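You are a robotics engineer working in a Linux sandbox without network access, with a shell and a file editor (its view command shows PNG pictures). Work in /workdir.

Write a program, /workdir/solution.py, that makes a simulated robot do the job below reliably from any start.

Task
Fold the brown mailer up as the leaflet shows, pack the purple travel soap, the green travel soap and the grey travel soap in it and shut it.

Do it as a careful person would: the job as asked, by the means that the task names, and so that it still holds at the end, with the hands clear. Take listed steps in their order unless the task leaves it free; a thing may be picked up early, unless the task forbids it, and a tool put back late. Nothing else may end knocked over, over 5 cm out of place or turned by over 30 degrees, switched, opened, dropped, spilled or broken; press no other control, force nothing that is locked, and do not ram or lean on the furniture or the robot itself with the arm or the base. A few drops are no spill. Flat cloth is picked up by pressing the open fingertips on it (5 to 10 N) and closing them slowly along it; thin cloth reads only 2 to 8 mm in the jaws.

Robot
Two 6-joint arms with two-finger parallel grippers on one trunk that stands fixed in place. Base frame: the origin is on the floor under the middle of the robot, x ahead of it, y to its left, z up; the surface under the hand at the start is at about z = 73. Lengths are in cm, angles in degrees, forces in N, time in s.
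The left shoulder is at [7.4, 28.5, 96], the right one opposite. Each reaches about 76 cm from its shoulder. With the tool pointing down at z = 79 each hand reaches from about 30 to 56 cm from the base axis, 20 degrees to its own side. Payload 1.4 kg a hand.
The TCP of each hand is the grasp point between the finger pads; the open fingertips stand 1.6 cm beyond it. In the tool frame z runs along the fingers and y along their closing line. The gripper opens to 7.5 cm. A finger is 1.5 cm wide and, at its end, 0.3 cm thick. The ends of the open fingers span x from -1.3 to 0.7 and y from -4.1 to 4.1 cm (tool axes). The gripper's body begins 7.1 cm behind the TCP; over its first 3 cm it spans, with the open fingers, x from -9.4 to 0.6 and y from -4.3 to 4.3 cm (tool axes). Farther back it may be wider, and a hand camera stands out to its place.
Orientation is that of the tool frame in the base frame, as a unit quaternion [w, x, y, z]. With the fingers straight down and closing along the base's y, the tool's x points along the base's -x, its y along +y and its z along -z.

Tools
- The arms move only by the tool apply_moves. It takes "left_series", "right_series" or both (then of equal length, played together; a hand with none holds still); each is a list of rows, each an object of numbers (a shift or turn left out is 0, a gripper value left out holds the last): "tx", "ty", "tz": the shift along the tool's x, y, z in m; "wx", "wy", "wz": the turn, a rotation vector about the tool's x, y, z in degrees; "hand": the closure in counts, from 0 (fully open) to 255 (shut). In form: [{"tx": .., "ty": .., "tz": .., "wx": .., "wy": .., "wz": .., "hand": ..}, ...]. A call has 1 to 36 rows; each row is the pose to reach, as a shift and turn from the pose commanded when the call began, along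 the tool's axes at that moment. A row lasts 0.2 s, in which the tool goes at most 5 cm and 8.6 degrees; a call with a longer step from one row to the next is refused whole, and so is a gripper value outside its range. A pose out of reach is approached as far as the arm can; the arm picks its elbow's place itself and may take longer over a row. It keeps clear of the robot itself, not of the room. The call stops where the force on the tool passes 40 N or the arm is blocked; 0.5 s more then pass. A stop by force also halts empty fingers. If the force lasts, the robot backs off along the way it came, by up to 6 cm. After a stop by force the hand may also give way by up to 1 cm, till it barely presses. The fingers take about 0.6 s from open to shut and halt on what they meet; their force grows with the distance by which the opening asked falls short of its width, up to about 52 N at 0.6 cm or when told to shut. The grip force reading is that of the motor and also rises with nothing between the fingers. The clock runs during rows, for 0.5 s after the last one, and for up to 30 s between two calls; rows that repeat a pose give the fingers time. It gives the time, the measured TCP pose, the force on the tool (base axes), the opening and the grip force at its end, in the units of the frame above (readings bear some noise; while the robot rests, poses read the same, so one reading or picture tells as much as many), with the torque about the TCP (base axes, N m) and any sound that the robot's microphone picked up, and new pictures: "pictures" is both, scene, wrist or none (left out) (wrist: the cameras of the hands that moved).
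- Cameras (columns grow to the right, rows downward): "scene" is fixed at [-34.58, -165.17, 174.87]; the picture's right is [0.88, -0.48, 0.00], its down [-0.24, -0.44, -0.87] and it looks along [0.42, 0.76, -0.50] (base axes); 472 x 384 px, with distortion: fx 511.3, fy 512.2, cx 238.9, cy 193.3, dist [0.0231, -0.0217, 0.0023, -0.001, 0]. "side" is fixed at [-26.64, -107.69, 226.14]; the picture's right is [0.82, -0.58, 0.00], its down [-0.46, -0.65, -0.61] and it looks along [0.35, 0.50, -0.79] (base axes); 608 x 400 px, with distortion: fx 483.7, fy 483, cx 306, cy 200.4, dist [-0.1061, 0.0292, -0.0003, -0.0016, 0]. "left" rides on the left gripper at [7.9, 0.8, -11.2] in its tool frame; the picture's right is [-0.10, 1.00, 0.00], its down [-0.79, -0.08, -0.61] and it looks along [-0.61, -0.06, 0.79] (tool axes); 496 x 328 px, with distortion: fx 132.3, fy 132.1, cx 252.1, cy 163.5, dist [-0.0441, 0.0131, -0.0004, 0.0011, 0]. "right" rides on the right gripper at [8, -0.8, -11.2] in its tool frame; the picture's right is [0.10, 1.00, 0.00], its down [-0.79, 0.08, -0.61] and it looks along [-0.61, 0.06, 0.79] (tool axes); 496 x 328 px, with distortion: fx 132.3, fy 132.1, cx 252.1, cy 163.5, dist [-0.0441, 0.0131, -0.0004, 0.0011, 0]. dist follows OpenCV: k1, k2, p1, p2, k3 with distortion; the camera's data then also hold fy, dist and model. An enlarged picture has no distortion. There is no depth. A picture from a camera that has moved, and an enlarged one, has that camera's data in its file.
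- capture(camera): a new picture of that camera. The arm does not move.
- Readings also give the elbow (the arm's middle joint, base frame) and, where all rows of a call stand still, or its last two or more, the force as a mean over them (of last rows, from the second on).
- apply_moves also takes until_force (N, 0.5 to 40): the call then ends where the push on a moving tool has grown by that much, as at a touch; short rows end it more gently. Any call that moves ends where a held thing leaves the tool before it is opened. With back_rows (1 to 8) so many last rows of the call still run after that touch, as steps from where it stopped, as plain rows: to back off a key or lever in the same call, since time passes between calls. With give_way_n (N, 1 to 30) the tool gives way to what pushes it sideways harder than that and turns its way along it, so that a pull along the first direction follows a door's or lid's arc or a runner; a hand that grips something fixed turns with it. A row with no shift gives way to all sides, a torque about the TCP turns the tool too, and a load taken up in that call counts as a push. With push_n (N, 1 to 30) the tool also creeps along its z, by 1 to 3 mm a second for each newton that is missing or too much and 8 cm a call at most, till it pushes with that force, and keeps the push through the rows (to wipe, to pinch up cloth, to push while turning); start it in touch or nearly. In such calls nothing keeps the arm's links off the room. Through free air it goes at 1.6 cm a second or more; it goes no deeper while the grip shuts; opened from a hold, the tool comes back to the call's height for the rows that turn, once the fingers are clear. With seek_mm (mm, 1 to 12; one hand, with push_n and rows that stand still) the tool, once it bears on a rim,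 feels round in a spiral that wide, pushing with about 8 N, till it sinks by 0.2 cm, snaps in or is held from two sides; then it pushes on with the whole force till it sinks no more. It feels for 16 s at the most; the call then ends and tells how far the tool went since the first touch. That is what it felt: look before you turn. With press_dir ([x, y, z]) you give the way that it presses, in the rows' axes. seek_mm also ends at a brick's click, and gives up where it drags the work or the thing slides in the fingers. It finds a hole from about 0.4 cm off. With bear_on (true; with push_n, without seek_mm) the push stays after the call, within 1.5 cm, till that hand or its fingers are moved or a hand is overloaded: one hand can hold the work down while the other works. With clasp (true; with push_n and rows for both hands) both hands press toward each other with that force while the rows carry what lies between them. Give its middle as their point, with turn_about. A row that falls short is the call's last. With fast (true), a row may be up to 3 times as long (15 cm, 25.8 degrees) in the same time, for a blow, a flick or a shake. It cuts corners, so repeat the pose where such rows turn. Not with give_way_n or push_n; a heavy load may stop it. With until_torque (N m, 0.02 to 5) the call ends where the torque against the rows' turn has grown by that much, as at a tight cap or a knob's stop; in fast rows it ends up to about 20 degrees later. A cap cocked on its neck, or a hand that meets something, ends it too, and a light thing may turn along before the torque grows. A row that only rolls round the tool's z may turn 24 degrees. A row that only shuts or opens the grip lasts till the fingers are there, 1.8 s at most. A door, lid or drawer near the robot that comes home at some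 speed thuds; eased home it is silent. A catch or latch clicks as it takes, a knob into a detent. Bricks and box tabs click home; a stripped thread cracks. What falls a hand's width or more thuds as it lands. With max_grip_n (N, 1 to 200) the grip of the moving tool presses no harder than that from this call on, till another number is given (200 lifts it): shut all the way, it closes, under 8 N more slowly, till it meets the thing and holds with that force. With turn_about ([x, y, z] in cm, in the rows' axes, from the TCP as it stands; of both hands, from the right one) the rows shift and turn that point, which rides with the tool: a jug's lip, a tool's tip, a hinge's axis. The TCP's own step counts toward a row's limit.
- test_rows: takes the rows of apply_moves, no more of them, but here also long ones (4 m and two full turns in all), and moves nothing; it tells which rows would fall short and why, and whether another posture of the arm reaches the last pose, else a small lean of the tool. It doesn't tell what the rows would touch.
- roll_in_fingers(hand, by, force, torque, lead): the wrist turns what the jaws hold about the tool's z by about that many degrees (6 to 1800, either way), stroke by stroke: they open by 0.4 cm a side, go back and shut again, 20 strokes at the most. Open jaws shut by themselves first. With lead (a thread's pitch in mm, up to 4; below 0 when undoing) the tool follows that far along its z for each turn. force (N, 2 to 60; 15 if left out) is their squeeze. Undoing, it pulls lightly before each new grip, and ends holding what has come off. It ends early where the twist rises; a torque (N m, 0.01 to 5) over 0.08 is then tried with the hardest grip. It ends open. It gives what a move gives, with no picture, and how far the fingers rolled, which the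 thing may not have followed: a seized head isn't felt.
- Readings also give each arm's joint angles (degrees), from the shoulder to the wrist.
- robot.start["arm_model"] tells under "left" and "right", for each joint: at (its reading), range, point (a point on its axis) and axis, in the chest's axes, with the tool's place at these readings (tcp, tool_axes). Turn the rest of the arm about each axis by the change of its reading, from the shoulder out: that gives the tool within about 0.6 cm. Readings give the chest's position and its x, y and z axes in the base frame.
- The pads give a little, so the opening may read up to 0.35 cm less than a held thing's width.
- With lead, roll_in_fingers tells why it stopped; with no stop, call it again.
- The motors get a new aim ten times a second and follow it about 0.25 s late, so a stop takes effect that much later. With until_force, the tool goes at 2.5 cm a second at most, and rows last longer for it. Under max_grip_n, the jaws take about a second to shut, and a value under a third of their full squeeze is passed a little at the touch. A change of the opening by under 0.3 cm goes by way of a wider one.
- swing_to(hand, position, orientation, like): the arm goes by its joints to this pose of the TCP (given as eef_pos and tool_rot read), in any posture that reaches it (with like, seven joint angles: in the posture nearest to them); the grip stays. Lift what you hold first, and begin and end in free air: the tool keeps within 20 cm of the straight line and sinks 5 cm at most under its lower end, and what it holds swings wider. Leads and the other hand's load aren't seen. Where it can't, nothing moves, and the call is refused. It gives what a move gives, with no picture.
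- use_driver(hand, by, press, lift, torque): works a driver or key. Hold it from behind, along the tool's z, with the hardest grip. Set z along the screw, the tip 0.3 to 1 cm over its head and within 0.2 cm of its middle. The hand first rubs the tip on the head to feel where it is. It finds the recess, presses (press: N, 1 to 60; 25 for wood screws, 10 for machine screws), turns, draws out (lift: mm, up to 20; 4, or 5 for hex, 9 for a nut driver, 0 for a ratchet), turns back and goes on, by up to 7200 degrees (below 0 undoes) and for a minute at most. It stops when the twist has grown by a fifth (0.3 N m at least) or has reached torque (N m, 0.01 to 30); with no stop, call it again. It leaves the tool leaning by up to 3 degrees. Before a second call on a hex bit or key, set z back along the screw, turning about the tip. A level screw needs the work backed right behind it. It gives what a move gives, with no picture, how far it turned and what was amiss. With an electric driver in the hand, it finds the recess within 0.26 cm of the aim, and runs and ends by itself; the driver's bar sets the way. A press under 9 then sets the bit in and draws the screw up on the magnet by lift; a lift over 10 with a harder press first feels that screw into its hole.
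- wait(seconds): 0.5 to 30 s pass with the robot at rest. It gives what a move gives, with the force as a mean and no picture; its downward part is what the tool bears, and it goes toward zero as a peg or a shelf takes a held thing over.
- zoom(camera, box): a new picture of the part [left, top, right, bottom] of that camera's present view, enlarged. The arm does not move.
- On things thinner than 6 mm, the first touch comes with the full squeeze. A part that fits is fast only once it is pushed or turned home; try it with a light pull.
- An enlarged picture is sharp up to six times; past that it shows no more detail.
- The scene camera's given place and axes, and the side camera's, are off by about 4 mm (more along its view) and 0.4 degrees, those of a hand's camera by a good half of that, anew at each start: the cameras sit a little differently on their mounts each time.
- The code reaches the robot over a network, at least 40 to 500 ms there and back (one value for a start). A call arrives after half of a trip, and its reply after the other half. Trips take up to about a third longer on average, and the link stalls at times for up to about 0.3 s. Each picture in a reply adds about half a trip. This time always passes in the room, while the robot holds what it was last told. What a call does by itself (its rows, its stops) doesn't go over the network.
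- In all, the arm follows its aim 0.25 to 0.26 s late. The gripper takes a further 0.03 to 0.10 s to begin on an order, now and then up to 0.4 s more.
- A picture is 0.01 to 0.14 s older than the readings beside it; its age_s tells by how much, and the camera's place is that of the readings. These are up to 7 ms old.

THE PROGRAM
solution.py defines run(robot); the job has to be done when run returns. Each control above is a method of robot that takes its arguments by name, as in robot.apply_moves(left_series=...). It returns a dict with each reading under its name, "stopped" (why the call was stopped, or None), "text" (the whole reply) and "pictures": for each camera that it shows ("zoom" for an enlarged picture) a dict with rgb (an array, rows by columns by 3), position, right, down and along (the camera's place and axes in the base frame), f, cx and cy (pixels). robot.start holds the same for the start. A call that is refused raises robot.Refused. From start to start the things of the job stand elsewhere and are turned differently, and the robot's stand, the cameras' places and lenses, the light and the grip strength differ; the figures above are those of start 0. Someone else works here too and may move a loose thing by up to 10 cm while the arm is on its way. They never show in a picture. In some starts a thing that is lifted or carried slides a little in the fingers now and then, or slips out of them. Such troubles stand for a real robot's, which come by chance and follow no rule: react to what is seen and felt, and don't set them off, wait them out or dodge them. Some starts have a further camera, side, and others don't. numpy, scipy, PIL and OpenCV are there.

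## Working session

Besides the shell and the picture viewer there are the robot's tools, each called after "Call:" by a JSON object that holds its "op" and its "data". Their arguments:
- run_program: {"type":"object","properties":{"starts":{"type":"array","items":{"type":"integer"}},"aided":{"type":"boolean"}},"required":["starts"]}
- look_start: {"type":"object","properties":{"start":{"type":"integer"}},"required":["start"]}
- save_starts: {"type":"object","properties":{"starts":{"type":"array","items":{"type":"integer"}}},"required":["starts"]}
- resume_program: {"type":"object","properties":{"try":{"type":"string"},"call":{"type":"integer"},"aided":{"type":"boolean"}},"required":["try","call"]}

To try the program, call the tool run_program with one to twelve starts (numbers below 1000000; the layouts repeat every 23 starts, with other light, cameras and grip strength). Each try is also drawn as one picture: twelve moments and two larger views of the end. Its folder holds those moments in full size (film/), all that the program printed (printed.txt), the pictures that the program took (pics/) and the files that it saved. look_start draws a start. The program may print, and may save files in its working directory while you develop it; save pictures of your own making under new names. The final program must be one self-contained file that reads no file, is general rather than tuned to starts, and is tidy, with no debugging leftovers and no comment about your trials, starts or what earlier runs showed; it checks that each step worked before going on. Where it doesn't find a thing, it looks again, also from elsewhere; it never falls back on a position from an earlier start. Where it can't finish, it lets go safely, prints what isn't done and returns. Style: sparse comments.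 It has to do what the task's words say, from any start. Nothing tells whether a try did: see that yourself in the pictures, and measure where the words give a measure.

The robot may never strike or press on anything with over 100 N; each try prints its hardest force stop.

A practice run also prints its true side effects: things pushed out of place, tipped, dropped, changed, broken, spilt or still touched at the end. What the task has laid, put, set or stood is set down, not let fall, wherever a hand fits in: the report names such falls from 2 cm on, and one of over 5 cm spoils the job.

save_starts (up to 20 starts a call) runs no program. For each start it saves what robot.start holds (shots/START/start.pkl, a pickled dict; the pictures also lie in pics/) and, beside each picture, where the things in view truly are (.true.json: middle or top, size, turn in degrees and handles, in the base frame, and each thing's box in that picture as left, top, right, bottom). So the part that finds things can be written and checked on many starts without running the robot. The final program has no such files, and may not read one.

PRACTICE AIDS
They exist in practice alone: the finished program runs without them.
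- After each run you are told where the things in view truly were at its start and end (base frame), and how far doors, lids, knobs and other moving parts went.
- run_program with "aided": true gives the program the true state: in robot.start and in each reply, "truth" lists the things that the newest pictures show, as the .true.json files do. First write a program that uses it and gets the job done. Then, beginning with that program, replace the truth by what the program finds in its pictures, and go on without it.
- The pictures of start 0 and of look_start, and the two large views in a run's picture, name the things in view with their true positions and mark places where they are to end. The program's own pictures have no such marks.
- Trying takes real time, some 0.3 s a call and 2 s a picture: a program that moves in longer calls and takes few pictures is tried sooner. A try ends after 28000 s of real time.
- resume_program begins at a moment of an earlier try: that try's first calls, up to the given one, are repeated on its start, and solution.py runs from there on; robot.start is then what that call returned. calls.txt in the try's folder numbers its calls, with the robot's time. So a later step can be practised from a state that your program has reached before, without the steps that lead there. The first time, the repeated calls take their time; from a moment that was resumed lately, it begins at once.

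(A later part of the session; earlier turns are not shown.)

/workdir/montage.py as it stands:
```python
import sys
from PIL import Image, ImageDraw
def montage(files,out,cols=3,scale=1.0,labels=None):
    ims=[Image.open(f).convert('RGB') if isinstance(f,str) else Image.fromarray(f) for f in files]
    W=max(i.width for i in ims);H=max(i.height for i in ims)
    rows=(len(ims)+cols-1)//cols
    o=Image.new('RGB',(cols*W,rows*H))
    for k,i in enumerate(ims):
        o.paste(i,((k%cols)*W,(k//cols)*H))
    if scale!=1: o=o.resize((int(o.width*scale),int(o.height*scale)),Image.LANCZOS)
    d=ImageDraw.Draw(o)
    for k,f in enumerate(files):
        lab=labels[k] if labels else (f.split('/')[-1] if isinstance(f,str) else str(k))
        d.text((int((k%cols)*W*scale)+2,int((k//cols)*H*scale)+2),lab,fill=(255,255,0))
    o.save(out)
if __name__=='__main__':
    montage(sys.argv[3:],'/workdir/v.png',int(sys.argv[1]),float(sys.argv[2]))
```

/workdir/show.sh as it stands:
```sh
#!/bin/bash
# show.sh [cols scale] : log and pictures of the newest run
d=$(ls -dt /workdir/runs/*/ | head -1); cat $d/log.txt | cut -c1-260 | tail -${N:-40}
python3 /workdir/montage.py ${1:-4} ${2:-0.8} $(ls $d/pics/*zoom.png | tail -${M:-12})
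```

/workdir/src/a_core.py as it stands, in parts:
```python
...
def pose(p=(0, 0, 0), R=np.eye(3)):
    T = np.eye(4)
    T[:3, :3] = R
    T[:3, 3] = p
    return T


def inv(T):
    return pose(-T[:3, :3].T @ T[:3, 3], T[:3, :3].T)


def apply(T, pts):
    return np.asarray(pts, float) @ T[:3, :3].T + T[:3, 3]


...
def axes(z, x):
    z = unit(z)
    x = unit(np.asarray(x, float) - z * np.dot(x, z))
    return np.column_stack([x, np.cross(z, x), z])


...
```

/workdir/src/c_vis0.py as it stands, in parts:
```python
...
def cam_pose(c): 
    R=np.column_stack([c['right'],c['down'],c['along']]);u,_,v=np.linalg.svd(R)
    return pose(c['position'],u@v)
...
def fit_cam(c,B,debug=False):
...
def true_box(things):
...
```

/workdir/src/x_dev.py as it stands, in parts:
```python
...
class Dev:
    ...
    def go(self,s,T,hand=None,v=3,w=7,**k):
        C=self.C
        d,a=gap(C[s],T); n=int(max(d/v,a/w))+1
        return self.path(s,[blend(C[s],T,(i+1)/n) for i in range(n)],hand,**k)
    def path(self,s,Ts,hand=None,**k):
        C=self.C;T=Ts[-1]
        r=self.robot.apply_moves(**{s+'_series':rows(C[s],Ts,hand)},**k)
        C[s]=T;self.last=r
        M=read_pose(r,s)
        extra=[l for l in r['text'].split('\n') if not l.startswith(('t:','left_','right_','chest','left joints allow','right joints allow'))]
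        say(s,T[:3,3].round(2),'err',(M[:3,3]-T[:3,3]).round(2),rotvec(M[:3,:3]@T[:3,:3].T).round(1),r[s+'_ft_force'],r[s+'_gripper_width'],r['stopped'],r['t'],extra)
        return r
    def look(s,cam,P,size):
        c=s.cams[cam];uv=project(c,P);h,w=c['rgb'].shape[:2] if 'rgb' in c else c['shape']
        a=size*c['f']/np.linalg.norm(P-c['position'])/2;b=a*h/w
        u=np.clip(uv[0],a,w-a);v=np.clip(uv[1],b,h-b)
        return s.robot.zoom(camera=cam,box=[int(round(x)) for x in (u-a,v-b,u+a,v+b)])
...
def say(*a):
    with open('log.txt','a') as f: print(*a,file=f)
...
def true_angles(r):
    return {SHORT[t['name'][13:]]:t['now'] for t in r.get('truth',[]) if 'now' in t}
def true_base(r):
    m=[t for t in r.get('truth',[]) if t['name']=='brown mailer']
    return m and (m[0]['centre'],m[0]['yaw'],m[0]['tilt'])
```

View /workdir/v.png

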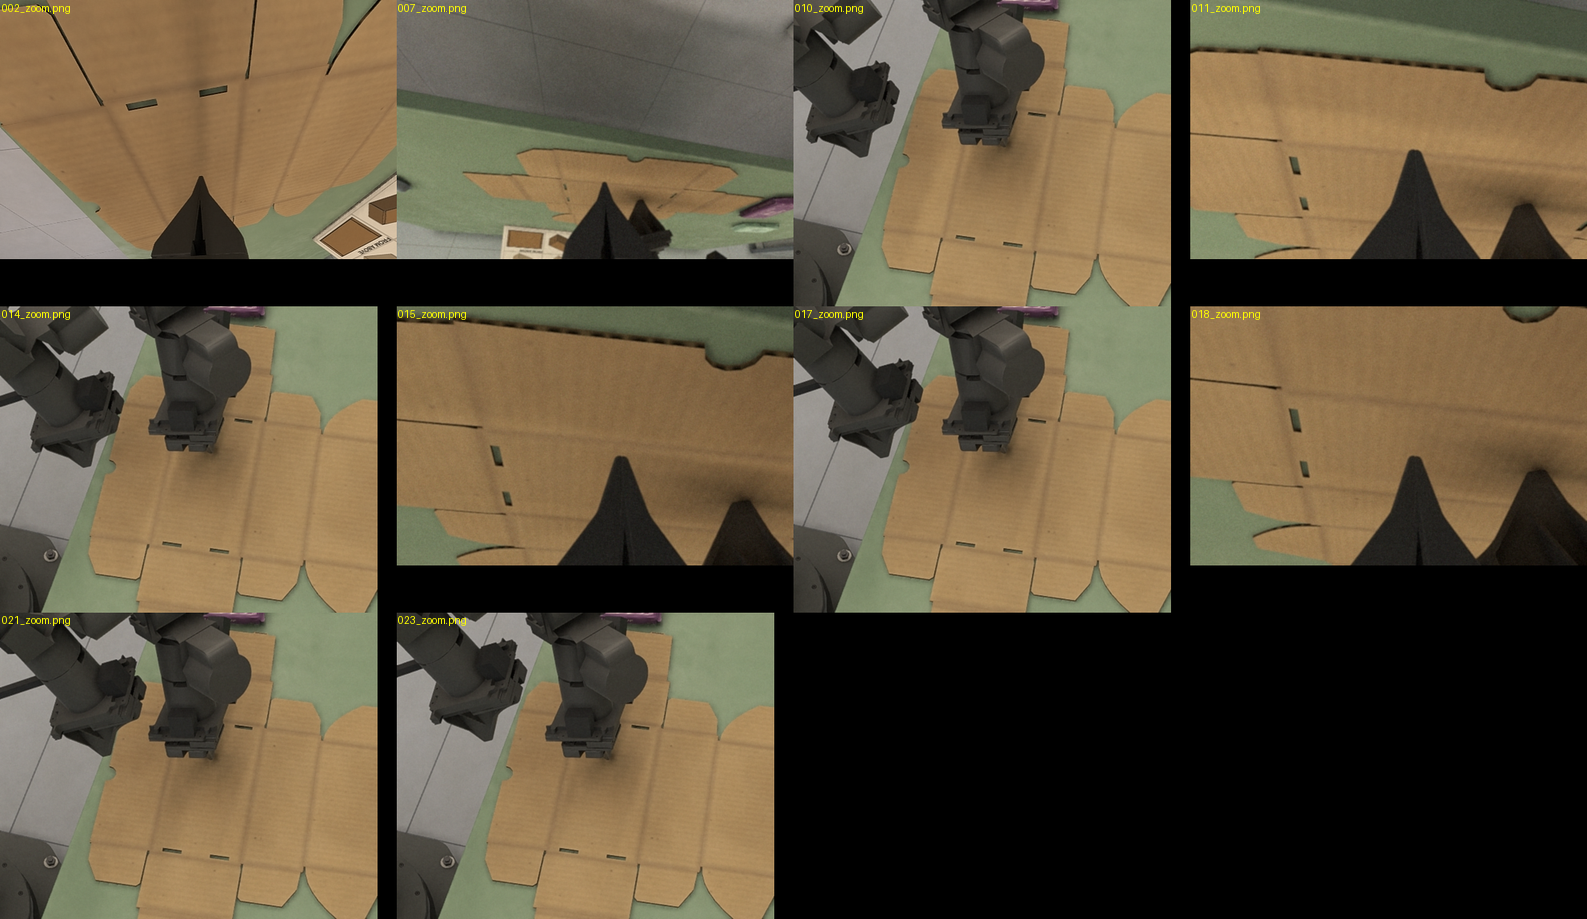

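```bash
cd /workdir; cat > solution.py <<'E'
import sys,os,pickle
sys.path.insert(0,'/workdir/src')
from c_vis0 import *
from x_dev import *
def run(robot):
    d=Dev(robot); B=true_box(robot.start['truth'])
    def T(p,z,x): return B@pose(p,axes(z,x))
    def calib(s):
        z=robot.zoom(camera=s,box=[99,10,397,207])['pictures']['zoom']
        Tc,n,res=fit_cam(z,B);E=cam_pose(z)@inv(Tc);say('calib',s,n,res);return E
    def show(tag,pic=True):
        r=d.look('scene',apply(B,[0,-2,5]),45)
        say(tag,true_base(r),{k:v for k,v in true_angles(r).items() if abs(v)>0.5})
    H=T([-4,2,6],[0.3,-0.1,-1],[-1,0,0])
    d.go('left',H,hand=255);EL=calib('left')
    d.go('left',EL@T([-4,2,2.6],[0.3,-0.1,-1],[-1,0,0]))
    d.go('left',EL@T([-4,2,-0.5],[0.3,-0.1,-1],[-1,0,0]),v=0.4)
    R=axes([0,0.6,-1],[1,0,0])
    def F(y,h): return B@pose([4,y,h],R)@pose([0.3,0,-1.6])
    d.go('right',F(-15,5),hand=255);ER=calib('right')
    d.go('right',ER@F(-14.5,1))
    d.go('right',ER@F(-14.5,-0.3),v=0.3)
    show('down')
    robot.zoom(camera='right',box=[198,110,298,176])
    d.go('right',ER@F(-12.0,-0.1),v=0.3)
    show('push')
    robot.zoom(camera='right',box=[198,110,298,176])
    def arc(a,r=6.4): return ER@F(-5.4-r*np.cos(np.radians(a)),r*np.sin(np.radians(a)))
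    d.path('right',[arc(a) for a in np.linspace(2,20,10)])
    show('20')
    robot.zoom(camera='right',box=[198,110,298,176])
    d.path('right',[arc(a,6.0) for a in np.linspace(22,45,10)])
    show('45')
    d.go('right',arc(45,9));show('rel')
E
```

```text
(no output)
```

Call:
{"op": "run_program", "data": {"starts": [14], "aided": true}}

```text
start 14: the program ran to its end; ended at 24 s after 20 calls; force stops 0; side effects: parcel is still touched; picture: runs/008_start14/film.png
truly, at the start (base frame, cm): brown mailer middle [46.9, -2.9, 73.1], turned -85.0 degrees; travel soap middle [42.4, 25.9, 73.9], turned 11.0 degrees; brown mailer inside top [47.3, -2.8, 73.3], turned -85.0 degrees; travel soap middle [54.5, 37.3, 73.9], turned 102.0 degrees; travel soap middle [49.8, -45.8, 73.9], turned -98.0 degrees; brown mailer left front ear middle [36.9, 8.7, 73.1], turned to -0.0 degrees (shut 90.0, open 0.0); brown mailer left wall top middle [45.2, 15.0, 73.1], turned to 0.0 degrees (shut 90.0, open 0.0); brown mailer left inner wall middle [44.9, 19.0, 73.1], turned to 0.0 degrees (shut 90.0, open 0.0); brown mailer left outer wall middle [45.6, 11.1, 73.1], turned to -0.0 degrees (shut 90.0, open 0.0); brown mailer front wall middle [37.9, -3.7, 73.1], turned to -0.0 degrees (shut 90.0, open 0.0); brown mailer right front ear middle [39.1, -16.0, 73.1], turned to -0.0 degrees (shut 90.0, open 0.0); brown mailer left back ear middle [54.6, 10.3, 73.1], turned to 0.0 degrees (shut 90.0, open 0.0); brown mailer right outer wall middle [48.1, -16.8, 73.1], turned to -0.0 degrees (shut 90.0, open 0.0); brown mailer right wall top middle [48.5, -20.8, 73.1], turned to 0.0 degrees (shut 90.0, open 0.0); brown mailer right inner wall middle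 [48.8, -24.7, 73.1], turned to 0.0 degrees (shut 90.0, open 0.0); brown mailer back wall middle [55.9, -2.0, 73.1], turned to -0.0 degrees (shut 90.0, open 0.0)
truly, at the end (base frame, cm): brown mailer middle [46.9, -2.9, 73.1], turned -85.0 degrees; travel soap middle [42.4, 25.9, 73.9], turned 11.0 degrees; brown mailer inside top [47.3, -2.9, 73.3], turned -85.0 degrees; travel soap middle [54.5, 37.3, 73.9], turned 102.0 degrees; travel soap middle [49.8, -45.8, 73.9], turned -98.0 degrees; brown mailer back wall middle [55.9, -2.1, 73.1], turned to 0.0 degrees (shut 90.0, open 0.0); brown mailer front wall middle [37.9, -3.7, 73.2], turned to 0.0 degrees (shut 90.0, open 0.0); brown mailer left outer wall middle [45.6, 11.1, 73.1], turned to 0.0 degrees (shut 90.0, open 0.0); brown mailer left back ear middle [54.6, 10.3, 73.1], turned to 0.0 degrees (shut 90.0, open 0.0); brown mailer right front ear middle [39.1, -16.0, 73.2], turned to -0.0 degrees (shut 90.0, open 0.0); brown mailer left front ear middle [36.9, 8.6, 73.2], turned to 0.0 degrees (shut 90.0, open 0.0); brown mailer left wall top middle [45.3, 15.0, 73.2], turned to -0.0 degrees (shut 90.0, open 0.0); brown mailer lid middle [64.8, -1.3, 73.2], turned to -0.0 degrees (shut 90.0, open 0.0); brown mailer left inner wall middle [44.9, 18.9, 73.2], turned to -0.0 degrees (shut 90.0, open 0.0); brown mailer right outer wall middle [48.2, -16.8, 73.1], turned to 0.0 degrees (shut 90.0, open 0.0); brown mailer left lid wing middle [63.6, 10.6, 73.2], turned to 0.0 degrees (shut 90.0, open 0.0)
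truly, parts that move: brown mailer left front ear turns from 90 (shut) to 0 (open) degrees: -0 at the start, -0 to -0 on the way, 0 at the end; brown mailer left wall top turns from 90 (shut) to 0 (open) degrees: 0 at the start, 0 to 0 on the way, -0 at the end; brown mailer left inner wall turns from 90 (shut) to 0 (open) degrees: 0 at the start, 0 to 0 on the way, -0 at the end; brown mailer left outer wall turns from 90 (shut) to 0 (open) degrees: -0 at the start, -0 to -0 on the way, 0 at the end; brown mailer front wall turns from 90 (shut) to 0 (open) degrees: -0 at the start, -0 to -0 on the way, 0 at the end; brown mailer right front ear turns from 90 (shut) to 0 (open) degrees: -0 at the start, -0 to -0 on the way, -0 at the end; brown mailer left back ear turns from 90 (shut) to 0 (open) degrees: 0 at the start, 0 to 0 on the way, 0 at the end; brown mailer right outer wall turns from 90 (shut) to 0 (open) degrees: -0 at the start, -0 to -0 on the way, 0 at the end
```

```bash
cd /workdir; ./show.sh 4 0.7
```

```text
left [48.5  1.3 79. ] err [0.13 0.16 0.27] [-0.1 -0.4  0.5] [3.2, -0.9, 0.2] 0.0 None 3.3 []
calib left 61 0.250977656699642
left [48.01  1.69 75.73] err [-0.23  0.05 -0.3 ] [0.4 0.3 0.5] [4.5, -2.5, 0.4] 0.0 None 4.8 []
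left [47.99  1.58 72.64] err [ 0.   -0.04  2.44] [ 0.2 -0.1  0.6] [-4.6, 2.6, 8.3] 0.0 None 7.0 []
right [31.49 -8.57 79.37] err [0.05 0.11 0.21] [ 0.4  0.  -0.3] [0.5, 0.6, -0.2] 0.0 None 10.6 []
calib right 134 0.16194024131183687
right [31.61 -8.49 75.27] err [-0.07  0.1   0.31] [-0.1 -0.5  0.2] [-0.3, -0.7, 0.7] 0.0 None 11.8 []
right [31.58 -8.47 73.97] err [-0.09  0.06  0.2 ] [-0.3 -0.4  0.2] [0.3, 0.5, 0.4] 0.0 None 13.5 []
down ([46.9, -2.9, 73.1], -85.0, 0) {}
right [34.07 -8.28 74.12] err [-2.13 -0.3  -0.02] [-2.   2.8  0.9] [-12.2, -0.4, 10.5] 0.0 None 16.2 []
push ([46.9, -2.9, 73.1], -85.0, 0) {}
right [34.71 -8.26 76.4 ] err [-0.4   0.04 -0.43] [-0.2  1.   0.3] [-0.2, 0.6, 0.1] 0.0 None 19.2 []
20 ([46.9, -2.9, 73.1], -85.0, 0) {}
right [36.52 -8.14 78.41] err [-0.29 -0.11 -0.31] [-0.3  0.   0.1] [-0.8, -0.1, -0.1] 0.0 None 22.1 []
45 ([46.9, -2.9, 73.1], -85.0, 0) {}
right [34.45 -8.33 80.58] err [ 0.08  0.05 -0.18] [-0.  -0.1  0.1] [0.6, 0.7, -0.6] 0.0 None 23.3 []
rel ([46.9, -2.9, 73.1], -85.0, 0) {}
```

View /workdir/v.png

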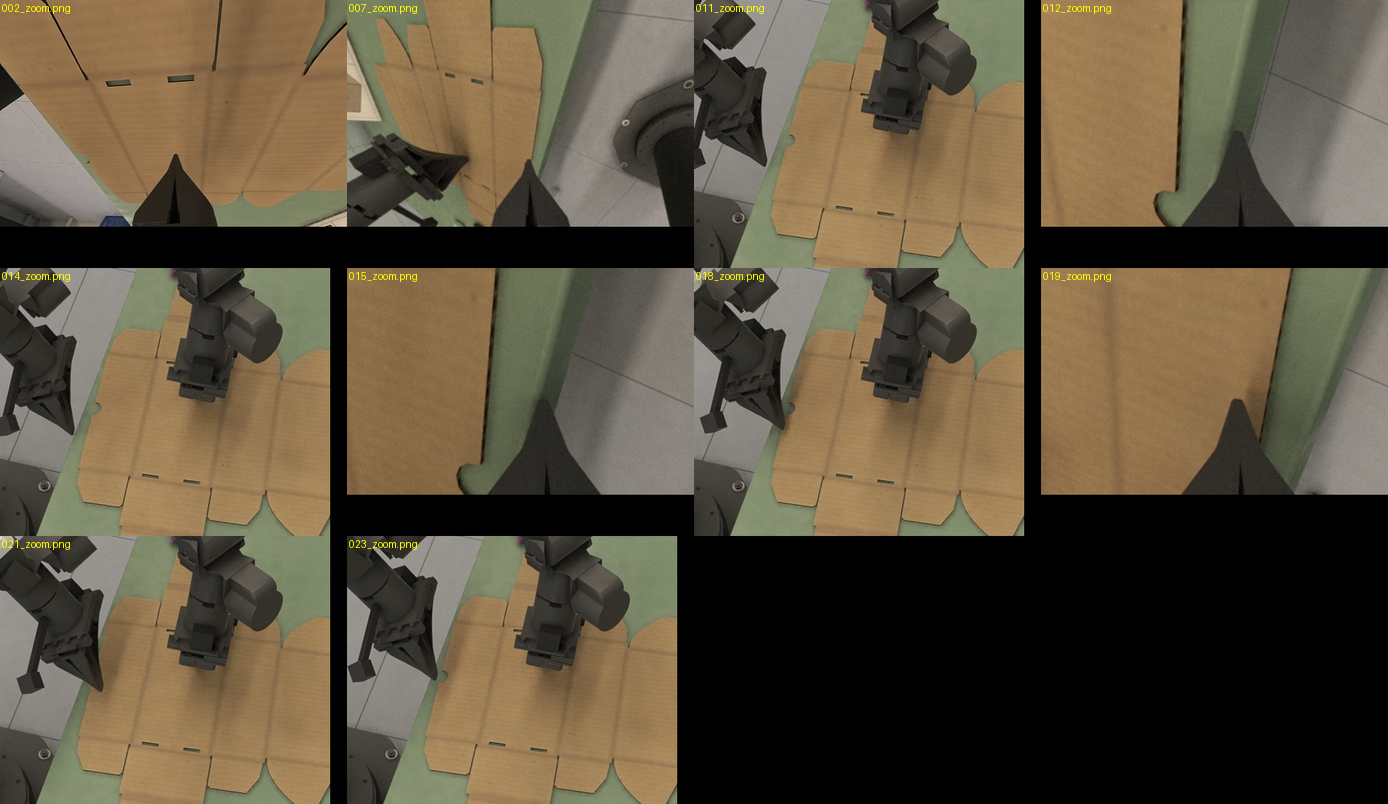

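```bash
cd /workdir; sed -i 's/B@pose(\[4,y,h\],R)/B@pose([7.5,y,h],R)/; s/F(-14.5,/F(-13.5,/' solution.py
```

```text
(no output)
```

Call:
{"op": "run_program", "data": {"starts": [14], "aided": true}}

```text
start 14: the program ran to its end; ended at 22 s after 20 calls; force stops 0; side effects: parcel is still touched; picture: runs/009_start14/film.png
truly, at the start (base frame, cm): brown mailer middle [46.9, -2.9, 73.1], turned -85.0 degrees; travel soap middle [42.4, 25.9, 73.9], turned 11.0 degrees; brown mailer inside top [47.3, -2.8, 73.3], turned -85.0 degrees; travel soap middle [54.5, 37.3, 73.9], turned 102.0 degrees; travel soap middle [49.8, -45.8, 73.9], turned -98.0 degrees; brown mailer left front ear middle [36.9, 8.7, 73.1], turned to -0.0 degrees (shut 90.0, open 0.0); brown mailer left wall top middle [45.2, 15.0, 73.1], turned to 0.0 degrees (shut 90.0, open 0.0); brown mailer left inner wall middle [44.9, 19.0, 73.1], turned to 0.0 degrees (shut 90.0, open 0.0); brown mailer left outer wall middle [45.6, 11.1, 73.1], turned to -0.0 degrees (shut 90.0, open 0.0); brown mailer front wall middle [37.9, -3.7, 73.1], turned to -0.0 degrees (shut 90.0, open 0.0); brown mailer right front ear middle [39.1, -16.0, 73.1], turned to -0.0 degrees (shut 90.0, open 0.0); brown mailer left back ear middle [54.6, 10.3, 73.1], turned to 0.0 degrees (shut 90.0, open 0.0); brown mailer right outer wall middle [48.1, -16.8, 73.1], turned to -0.0 degrees (shut 90.0, open 0.0); brown mailer right wall top middle [48.5, -20.8, 73.1], turned to 0.0 degrees (shut 90.0, open 0.0); brown mailer right inner wall middle [48.8, -24.7, 73.1], turned to 0.0 degrees (shut 90.0, open 0.0); brown mailer back wall middle [55.9, -2.0, 73.1], turned to -0.0 degrees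 (shut 90.0, open 0.0)
truly, at the end (base frame, cm): brown mailer middle [46.9, -2.9, 73.1], turned -85.0 degrees; travel soap middle [42.4, 25.9, 73.9], turned 11.0 degrees; brown mailer inside top [47.3, -2.8, 73.3], turned -85.0 degrees; travel soap middle [54.5, 37.3, 73.9], turned 102.0 degrees; travel soap middle [49.8, -45.8, 73.9], turned -98.0 degrees; brown mailer back wall middle [55.9, -2.1, 73.1], turned to 0.0 degrees (shut 90.0, open 0.0); brown mailer right front ear middle [39.1, -16.0, 73.2], turned to -0.0 degrees (shut 90.0, open 0.0); brown mailer left outer wall middle [45.6, 11.1, 73.1], turned to 0.0 degrees (shut 90.0, open 0.0); brown mailer left back ear middle [54.6, 10.3, 73.2], turned to 0.0 degrees (shut 90.0, open 0.0); brown mailer front wall middle [37.9, -3.7, 73.2], turned to 0.0 degrees (shut 90.0, open 0.0); brown mailer left front ear middle [36.9, 8.7, 73.2], turned to 0.0 degrees (shut 90.0, open 0.0); brown mailer left wall top middle [45.3, 15.0, 73.2], turned to -0.0 degrees (shut 90.0, open 0.0); brown mailer right outer wall middle [48.1, -16.8, 73.2], turned to 0.0 degrees (shut 90.0, open 0.0); brown mailer lid middle [64.8, -1.3, 73.2], turned to -0.0 degrees (shut 90.0, open 0.0); brown mailer left inner wall middle [44.9, 18.9, 73.2], turned to -0.0 degrees (shut 90.0, open 0.0); brown mailer right wall top middle [48.5, -20.8, 73.2], turned to -0.0 degrees (shut 90.0, open 0.0)
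truly, parts that move: brown mailer left front ear turns from 90 (shut) to 0 (open) degrees: -0 at the start, -0 to -0 on the way, 0 at the end; brown mailer left wall top turns from 90 (shut) to 0 (open) degrees: 0 at the start, 0 to 0 on the way, -0 at the end; brown mailer left inner wall turns from 90 (shut) to 0 (open) degrees: 0 at the start, 0 to 0 on the way, -0 at the end; brown mailer left outer wall turns from 90 (shut) to 0 (open) degrees: -0 at the start, -0 to -0 on the way, 0 at the end; brown mailer front wall turns from 90 (shut) to 0 (open) degrees: -0 at the start, -0 to -0 on the way, 0 at the end; brown mailer right front ear turns from 90 (shut) to 0 (open) degrees: -0 at the start, -0 to -0 on the way, -0 at the end; brown mailer left back ear turns from 90 (shut) to 0 (open) degrees: 0 at the start, 0 to 0 on the way, 0 at the end; brown mailer right outer wall turns from 90 (shut) to 0 (open) degrees: -0 at the start, -0 to -0 on the way, 0 at the end
```

```bash
cd /workdir; M=8 N=12 ./show.sh 4 0.7
```

```text
calib right 142 0.17005798582095963
right [ 32.94 -11.98  75.13] err [-0.33 -0.23  0.22] [-0.4 -0.1 -0.1] [-0.5, -0.4, -0.4] 0.0 None 11.6 []
right [ 32.91 -11.97  73.83] err [-0.09 -0.09  0.35] [-0.2 -0.1 -0.2] [-1.1, 0.4, 3.3] 0.0 None 13.2 []
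down ([46.9, -2.9, 73.1], -85.0, 0) {}
right [ 34.41 -11.86  74.  ] err [-1.44 -0.24  0.21] [-1.8  1.7  0.9] [-11.7, -0.5, 12.0] 0.0 None 15.4 []
push ([46.9, -2.9, 73.1], -85.0, 0) {}
right [ 35.04 -11.84  76.28] err [-0.22  0.09 -0.22] [ 0.1  0.2 -0. ] [-0.3, 0.6, -0.1] 0.0 None 18.3 []
20 ([46.9, -2.9, 73.1], -85.0, 0) {}
right [ 36.86 -11.73  78.29] err [-0.19 -0.1  -0.24] [-0.2  0.  -0.2] [-0.1, 0.8, 0.0] 0.0 None 21.2 []
45 ([46.9, -2.9, 73.1], -85.0, 0) {}
right [ 34.79 -11.91  80.46] err [ 0.17  0.17 -0.11] [ 0.4 -0.1  0.1] [0.5, 0.1, -1.0] 0.0 None 22.2 []
rel ([46.9, -2.9, 73.1], -85.0, 0) {}
```

View /workdir/v.png

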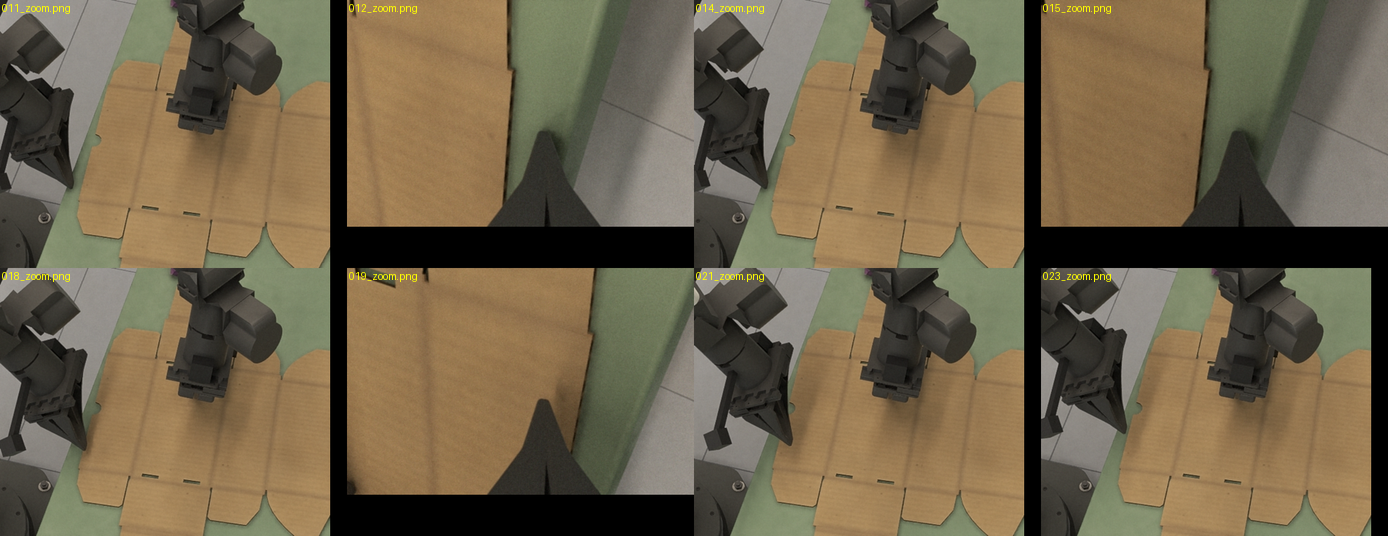

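```bash
cd /workdir; cat > solution.py <<'E'
import sys,os,pickle
sys.path.insert(0,'/workdir/src')
from c_vis0 import *
from x_dev import *
def run(robot):
    d=Dev(robot); B=true_box(robot.start['truth'])
    def T(p,z,x): return B@pose(p,axes(z,x))
    def calib(s):
        z=robot.zoom(camera=s,box=[99,10,397,207])['pictures']['zoom']
        Tc,n,res=fit_cam(z,B);E=cam_pose(z)@inv(Tc);say('calib',s,n,res);return E
    def show(tag,pic=True):
        r=d.look('scene',apply(B,[0,-2,5]),45)
        say(tag,true_base(r),{k:v for k,v in true_angles(r).items() if abs(v)>0.5})
    H=T([-5,2,6],[0.4,-0.2,-1],[-1,0,0])
    d.go('left',H,hand=255);EL=calib('left')
    d.go('left',EL@T([-5,2,2.6],[0.4,-0.2,-1],[-1,0,0]))
    d.go('left',EL@T([-5,2,-1],[0.4,-0.2,-1],[-1,0,0]),v=0.4)
    R=axes([0,0.2,-1],[1,0,0]);w=3.0
    k=-np.sign(R[1,1])
    def F(y,h): return B@pose([7.5,y,h],R)@pose([0.3,-k*w/2,-1.6])
    d.go('right',F(-15,5),hand=255*(1-w/7.5));ER=calib('right')
    d.go('right',ER@F(-13.2,1))
    d.go('right',ER@F(-13.2,-0.3),v=0.3)
    robot.zoom(camera='right',box=[198,110,298,176])
    d.go('right',ER@F(-11.8,-0.1),v=0.3)
    show('push')
    robot.zoom(camera='right',box=[198,110,298,176])
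    def arc(a,r=6.4): return ER@F(-5.4-r*np.cos(np.radians(a)),r*np.sin(np.radians(a)))
    d.path('right',[arc(a) for a in np.linspace(1,8,8)])
    show('8')
    robot.zoom(camera='right',box=[198,110,298,176])
    d.path('right',[arc(a) for a in np.linspace(10,20,6)])
    show('20')
    robot.zoom(camera='right',box=[198,110,298,176])
    d.path('right',[arc(a,6.0) for a in np.linspace(22,45,10)])
    show('45')
    d.go('right',arc(45,9));show('rel')
E
```

```text
(no output)
```

Call:
{"op": "run_program", "data": {"starts": [14], "aided": true}}

```text
start 14: the program ran to its end; ended at 24 s after 22 calls; force stops 0; side effects: parcel is still touched; picture: runs/010_start14/film.png
truly, at the start (base frame, cm): brown mailer middle [46.9, -2.9, 73.1], turned -85.0 degrees; travel soap middle [42.4, 25.9, 73.9], turned 11.0 degrees; brown mailer inside top [47.3, -2.8, 73.3], turned -85.0 degrees; travel soap middle [54.5, 37.3, 73.9], turned 102.0 degrees; travel soap middle [49.8, -45.8, 73.9], turned -98.0 degrees; brown mailer left front ear middle [36.9, 8.7, 73.1], turned to -0.0 degrees (shut 90.0, open 0.0); brown mailer left wall top middle [45.2, 15.0, 73.1], turned to 0.0 degrees (shut 90.0, open 0.0); brown mailer left inner wall middle [44.9, 19.0, 73.1], turned to 0.0 degrees (shut 90.0, open 0.0); brown mailer left outer wall middle [45.6, 11.1, 73.1], turned to -0.0 degrees (shut 90.0, open 0.0); brown mailer front wall middle [37.9, -3.7, 73.1], turned to -0.0 degrees (shut 90.0, open 0.0); brown mailer right front ear middle [39.1, -16.0, 73.1], turned to -0.0 degrees (shut 90.0, open 0.0); brown mailer left back ear middle [54.6, 10.3, 73.1], turned to 0.0 degrees (shut 90.0, open 0.0); brown mailer right outer wall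 middle [48.1, -16.8, 73.1], turned to -0.0 degrees (shut 90.0, open 0.0); brown mailer right wall top middle [48.5, -20.8, 73.1], turned to 0.0 degrees (shut 90.0, open 0.0); brown mailer right inner wall middle [48.8, -24.7, 73.1], turned to 0.0 degrees (shut 90.0, open 0.0); brown mailer back wall middle [55.9, -2.0, 73.1], turned to -0.0 degrees (shut 90.0, open 0.0)
truly, at the end (base frame, cm): brown mailer middle [46.9, -2.9, 73.1], turned -85.0 degrees; travel soap middle [42.4, 25.9, 73.9], turned 11.0 degrees; brown mailer inside top [47.3, -2.9, 73.3], turned -85.0 degrees; travel soap middle [54.5, 37.3, 73.9], turned 102.0 degrees; travel soap middle [49.8, -45.8, 73.9], turned -98.0 degrees; brown mailer left outer wall middle [45.6, 11.1, 73.1], turned to 0.0 degrees (shut 90.0, open 0.0); brown mailer back wall middle [55.9, -2.1, 73.1], turned to 0.0 degrees (shut 90.0, open 0.0); brown mailer right front ear middle [39.1, -16.0, 73.2], turned to -0.0 degrees (shut 90.0, open 0.0); brown mailer left back ear middle [54.6, 10.3, 73.1], turned to 0.0 degrees (shut 90.0, open 0.0); brown mailer front wall middle [37.9, -3.7, 73.2], turned to 0.1 degrees (shut 90.0, open 0.0); brown mailer left wall top middle [45.3, 15.0, 73.2], turned to -0.0 degrees (shut 90.0, open 0.0); brown mailer left front ear middle [36.9, 8.6, 73.2], turned to 0.0 degrees (shut 90.0, open 0.0); brown mailer right outer wall middle [48.2, -16.8, 73.1], turned to 0.0 degrees (shut 90.0, open 0.0); brown mailer left inner wall middle [44.9, 18.9, 73.2], turned to -0.0 degrees (shut 90.0, open 0.0); brown mailer right wall top middle [48.5, -20.8, 73.2], turned to -0.0 degrees (shut 90.0, open 0.0); brown mailer lid middle [64.8, -1.3, 73.2], turned to -0.0 degrees (shut 90.0, open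 0.0)
truly, parts that move: brown mailer left front ear turns from 90 (shut) to 0 (open) degrees: -0 at the start, -0 to -0 on the way, 0 at the end; brown mailer left wall top turns from 90 (shut) to 0 (open) degrees: 0 at the start, 0 to 0 on the way, -0 at the end; brown mailer left inner wall turns from 90 (shut) to 0 (open) degrees: 0 at the start, 0 to 0 on the way, -0 at the end; brown mailer left outer wall turns from 90 (shut) to 0 (open) degrees: -0 at the start, -0 to -0 on the way, 0 at the end; brown mailer front wall turns from 90 (shut) to 0 (open) degrees: -0 at the start, -0 to 0.1 on the way, 0.1 at the end; brown mailer right front ear turns from 90 (shut) to 0 (open) degrees: -0 at the start, -0 to -0 on the way, -0 at the end; brown mailer left back ear turns from 90 (shut) to 0 (open) degrees: 0 at the start, 0 to 0 on the way, 0 at the end; brown mailer right outer wall turns from 90 (shut) to 0 (open) degrees: -0 at the start, -0 to -0 on the way, 0 at the end
```

```bash
cd /workdir; M=9 N=14 ./show.sh 5 0.6
```

```text
right [ 33.78 -11.88  79.86] err [0.08 0.12 0.2 ] [ 0.2 -0.1 -0.3] [1.1, 0.4, 0.5] 3.05 None 10.6 []
calib right 93 0.1930026369159905
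right [ 35.12 -11.79  75.82] err [-0.31 -0.15  0.18] [-0.1  0.1 -0.2] [-0.8, -0.9, 1.1] 3.05 None 11.8 []
right [ 35.09 -11.78  74.52] err [ 0.01 -0.01  0.31] [ 0.  -0.2 -0.1] [0.1, -0.6, 2.0] 3.05 None 13.4 []
right [ 36.49 -11.67  74.69] err [-0.53 -0.02  0.12] [-0.   1.  -0.2] [-1.1, -1.9, 1.3] 3.05 None 15.2 []
push ([46.9, -2.9, 73.1], -85.0, 0) {}
right [ 36.58 -11.67  75.68] err [-0.35 -0.06 -0.38] [ 0.2  0.7 -0.1] [0.3, 1.6, -1.2] 3.05 None 17.7 []
8 ([46.9, -2.9, 73.1], -85.0, 0) {}
right [ 36.93 -11.66  76.97] err [-0.31  0.05 -0.33] [0.2 0.6 0. ] [-0.4, -0.1, 0.1] 3.05 None 19.9 []
20 ([46.9, -2.9, 73.1], -85.0, 0) {}
right [ 38.74 -11.53  78.98] err [-0.26 -0.01 -0.36] [-0.   0.5 -0.1] [-0.7, -0.7, -0.7] 3.05 None 22.8 []
45 ([46.9, -2.9, 73.1], -85.0, 0) {}
right [ 36.67 -11.71  81.15] err [ 0.2   0.18 -0.11] [ 0.4 -0.1 -0. ] [2.8, 0.9, 0.1] 3.05 None 23.8 []
rel ([46.9, -2.9, 73.1], -85.0, 0) {}
```

View /workdir/v.png

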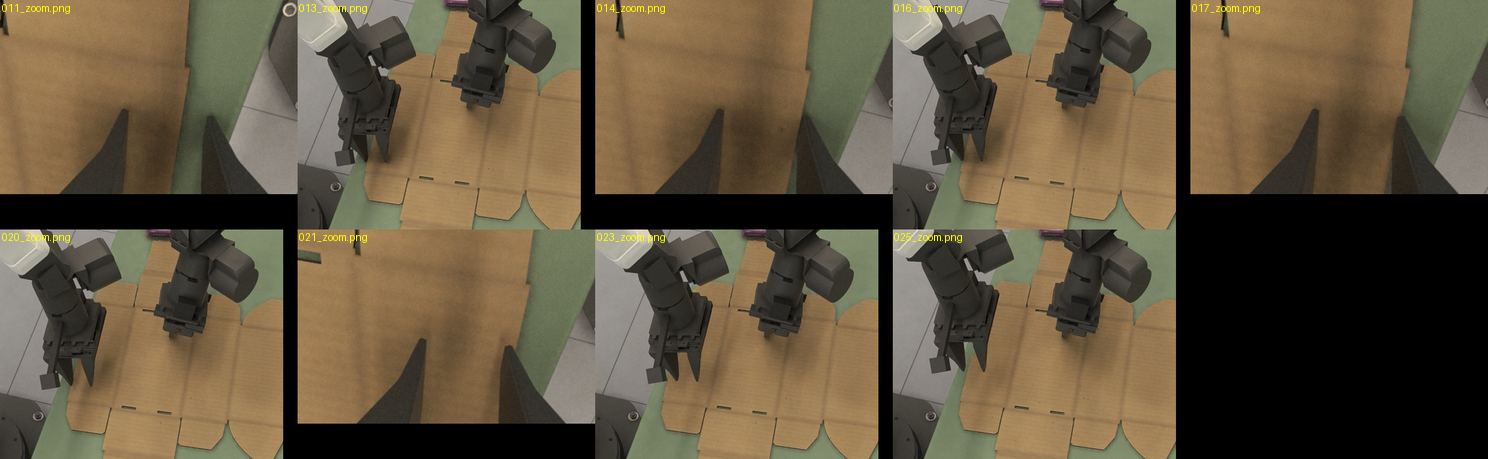

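```bash
cd /workdir; cat > solution.py <<'E'
import sys,os,pickle
sys.path.insert(0,'/workdir/src')
from c_vis0 import *
from x_dev import *
def run(robot):
    d=Dev(robot); B=true_box(robot.start['truth'])
    def T(p,z,x): return B@pose(p,axes(z,x))
    def calib(s):
        z=robot.zoom(camera=s,box=[99,10,397,207])['pictures']['zoom']
        Tc,n,res=fit_cam(z,B);E=cam_pose(z)@inv(Tc);return E
    def show(tag,pic=True):
        r=robot.zoom(camera='right',box=[198,110,298,176])
        say('#',tag,true_base(r),{k:v for k,v in true_angles(r).items() if abs(v)>0.05})
    H=T([-5,2,6],[0.4,-0.2,-1],[-1,0,0])
    d.go('left',H,hand=255);EL=calib('left')
    d.go('left',EL@T([-5,2,2.6],[0.4,-0.2,-1],[-1,0,0]))
    d.go('left',EL@T([-5,2,-2],[0.4,-0.2,-1],[-1,0,0]),v=0.4)
    for tilt,over in ((8,1.2),(8,2.2),(16,1.2),(16,2.2),(26,1.5),(0,2)):
        R=axes([0,np.tan(np.radians(tilt)),-1],[1,0,0]);w=4.0
        k=-np.sign(R[1,1])
        def F(y,h): return B@pose([8,y,h],R)@pose([0.3,-k*w/2,-1.6])
        d.go('right',F(-13.2,4),hand=255*(1-w/7.5));ER=calib('right')
        d.go('right',ER@F(-13.0,1))
        d.go('right',ER@F(-13.0,-0.3),v=0.3)
        d.go('right',ER@F(-12.68+over,-0.2),v=0.3)
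        show(('push',tilt,over))
        d.go('right',ER@F(-12.68+over,1.2),v=0.2)
        show('lift')
        d.go('right',ER@F(-14,1.5))
E
```

```text
(no output)
```

Call:
{"op": "run_program", "data": {"starts": [14], "aided": true}}

```text
start 14: the program ran to its end; ended at 66 s after 58 calls; force stops 0; side effects: parcel is still touched; picture: runs/011_start14/film.png
truly, at the start (base frame, cm): brown mailer middle [46.9, -2.9, 73.1], turned -85.0 degrees; travel soap middle [42.4, 25.9, 73.9], turned 11.0 degrees; brown mailer inside top [47.3, -2.8, 73.3], turned -85.0 degrees; travel soap middle [54.5, 37.3, 73.9], turned 102.0 degrees; travel soap middle [49.8, -45.8, 73.9], turned -98.0 degrees; brown mailer left front ear middle [36.9, 8.7, 73.1], turned to -0.0 degrees (shut 90.0, open 0.0); brown mailer left wall top middle [45.2, 15.0, 73.1], turned to 0.0 degrees (shut 90.0, open 0.0); brown mailer left inner wall middle [44.9, 19.0, 73.1], turned to 0.0 degrees (shut 90.0, open 0.0); brown mailer left outer wall middle [45.6, 11.1, 73.1], turned to -0.0 degrees (shut 90.0, open 0.0); brown mailer front wall middle [37.9, -3.7, 73.1], turned to -0.0 degrees (shut 90.0, open 0.0); brown mailer right front ear middle [39.1, -16.0, 73.1], turned to -0.0 degrees (shut 90.0, open 0.0); brown mailer left back ear middle [54.6, 10.3, 73.1], turned to 0.0 degrees (shut 90.0, open 0.0); brown mailer right outer wall middle [48.1, -16.8, 73.1], turned to -0.0 degrees (shut 90.0, open 0.0); brown mailer right wall top middle [48.5, -20.8, 73.1], turned to 0.0 degrees (shut 90.0, open 0.0); brown mailer right inner wall middle [48.8, -24.7, 73.1], turned to 0.0 degrees (shut 90.0, open 0.0); brown mailer back wall middle [55.9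, -2.0, 73.1], turned to -0.0 degrees (shut 90.0, open 0.0)
truly, at the end (base frame, cm): brown mailer middle [47.3, -3.1, 73.1], turned -83.0 degrees; travel soap middle [42.4, 25.9, 73.9], turned 11.0 degrees; brown mailer inside top [47.7, -3.0, 73.3], turned -83.0 degrees; travel soap middle [54.5, 37.3, 73.9], turned 102.0 degrees; travel soap middle [49.8, -45.8, 73.9], turned -98.0 degrees; brown mailer right front ear middle [40.0, -16.4, 73.2], turned to 0.0 degrees (shut 90.0, open 0.0); brown mailer left outer wall middle [45.6, 10.8, 73.1], turned to 0.0 degrees (shut 90.0, open 0.0); brown mailer back wall middle [56.3, -1.9, 73.1], turned to 0.0 degrees (shut 90.0, open 0.0); brown mailer front wall middle [38.3, -4.2, 73.1], turned to 0.0 degrees (shut 90.0, open 0.0); brown mailer left back ear middle [54.6, 10.3, 73.2], turned to 0.0 degrees (shut 90.0, open 0.0); brown mailer left wall top middle [45.1, 14.8, 73.2], turned to -0.0 degrees (shut 90.0, open 0.0); brown mailer left front ear middle [36.9, 8.2, 73.2], turned to 0.0 degrees (shut 90.0, open 0.0); brown mailer right outer wall middle [49.0, -17.0, 73.2], turned to 0.0 degrees (shut 90.0, open 0.0); brown mailer right wall top middle [49.5, -20.9, 73.2], turned to 0.0 degrees (shut 90.0, open 0.0); brown mailer left inner wall middle [44.6, 18.7, 73.2], turned to -0.0 degrees (shut 90.0, open 0.0); brown mailer lid middle [65.1, -0.9, 73.2], turned to -0.0 degrees (shut 90.0, open 0.0)
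truly, parts that move: brown mailer left front ear turns from 90 (shut) to 0 (open) degrees: -0 at the start, -0 to -0 on the way, 0 at the end; brown mailer left wall top turns from 90 (shut) to 0 (open) degrees: 0 at the start, 0 to 0 on the way, -0 at the end; brown mailer left inner wall turns from 90 (shut) to 0 (open) degrees: 0 at the start, 0 to 0 on the way, -0 at the end; brown mailer left outer wall turns from 90 (shut) to 0 (open) degrees: -0 at the start, -0 to -0 on the way, 0 at the end; brown mailer front wall turns from 90 (shut) to 0 (open) degrees: -0 at the start, -0 to 1.4 on the way, 0 at the end; brown mailer right front ear turns from 90 (shut) to 0 (open) degrees: -0 at the start, -0 to -0 on the way, 0 at the end; brown mailer left back ear turns from 90 (shut) to 0 (open) degrees: 0 at the start, 0 to 0 on the way, 0 at the end; brown mailer right outer wall turns from 90 (shut) to 0 (open) degrees: -0 at the start, -0 to -0 on the way, 0 at the end
```

```bash
cd /workdir; M=18 N=60 ./show.sh 6 0.5 | grep -B1 '^#' | grep -v '^--'
```

```text
right [ 37.52 -12.1   74.58] err [-0.77 -0.13  0.22] [-0.4  1.5  0. ] [-2.0, -0.7, 0.7] 4.01 None 15.4 []
# ('push', 8, 1.2) ([46.9, -2.9, 73.1], -85.0, 0) {}
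right [ 37.54 -12.11  75.98] err [-0.39  0.03 -0.33] [0.  0.8 0.1] [0.5, -0.4, -0.5] 4.01 None 17.6 []
# lift ([46.9, -2.9, 73.1], -85.0, 0) {'front': 0.5}
right [ 38.55 -12.14  74.64] err [-1.62 -0.14  0.09] [-0.8  2.7 -0.2] [-5.1, -1.0, 2.1] 4.03 None 24.4 []
# ('push', 8, 2.2) ([46.9, -2.9, 73.1], -85.0, 0) {'front': 0.3}
right [ 38.59 -12.15  76.04] err [-1.07 -0.25 -0.55] [-0.7  2.  -0.1] [0.2, 0.6, -1.5] 4.01 None 26.8 []
# lift ([47.1, -3.0, 73.1], -84.0, 0) {'front': 0.9}
right [ 37.57 -12.29  74.81] err [-0.71 -0.24  0.16] [-0.6  0.9  0. ] [-3.0, -1.2, 2.8] 4.01 None 33.6 []
# ('push', 16, 1.2) ([47.1, -3.0, 73.1], -84.0, 0) {'front': 0.8}
right [ 37.6  -12.3   76.21] err [-0.27  0.04 -0.29] [-0.   0.2  0. ] [-0.8, 0.4, -0.5] 4.01 None 36.0 []
# lift ([47.1, -3.0, 73.1], -84.0, 0) {'front': 1.3}
right [ 38.61 -12.26  74.76] err [-2.09 -0.17  0.13] [-0.5  4.2  0. ] [-6.4, 0.7, 6.5] 4.03 None 43.0 []
# ('push', 16, 2.2) ([47.1, -3.0, 73.1], -84.0, 0) {'front': 1.3}
right [ 38.64 -12.27  76.16] err [-1.37 -0.31 -0.8 ] [-0.3  3.1 -0.1] [-0.8, 0.1, -0.4] 4.01 None 45.4 []
# lift ([47.2, -3.0, 73.1], -83.0, 0) {'front': 1.4}
right [ 37.89 -12.53  74.89] err [-1.58 -0.08  0.24] [-1.   2.5  0.4] [-9.0, 0.3, 9.9] 4.03 None 52.5 []
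# ('push', 26, 1.5) ([47.2, -3.0, 73.1], -83.0, 0) {'front': 1.2}
right [ 37.92 -12.54  76.29] err [-0.93 -0.38 -0.67] [-0.9  1.8 -0.1] [-0.4, 0.4, -0.8] 4.01 None 54.9 []
# lift ([47.2, -3.0, 73.1], -83.0, 0) {'front': 1.2}
right [ 39.08 -12.47  74.29] err [-1.34 -0.26  0.67] [-0.8  2.4 -0.2] [-3.4, -0.7, 3.1] 3.98 None 62.5 []
# ('push', 0, 2) ([47.3, -3.1, 73.1], -83.0, 0) {}
right [ 39.1  -12.47  75.69] err [-0.28  0.09 -0.42] [ 0.3  0.6 -0.2] [-1.1, -0.7, -0.5] 4.01 None 64.9 []
# lift ([47.3, -3.1, 73.1], -83.0, 0) {}
```

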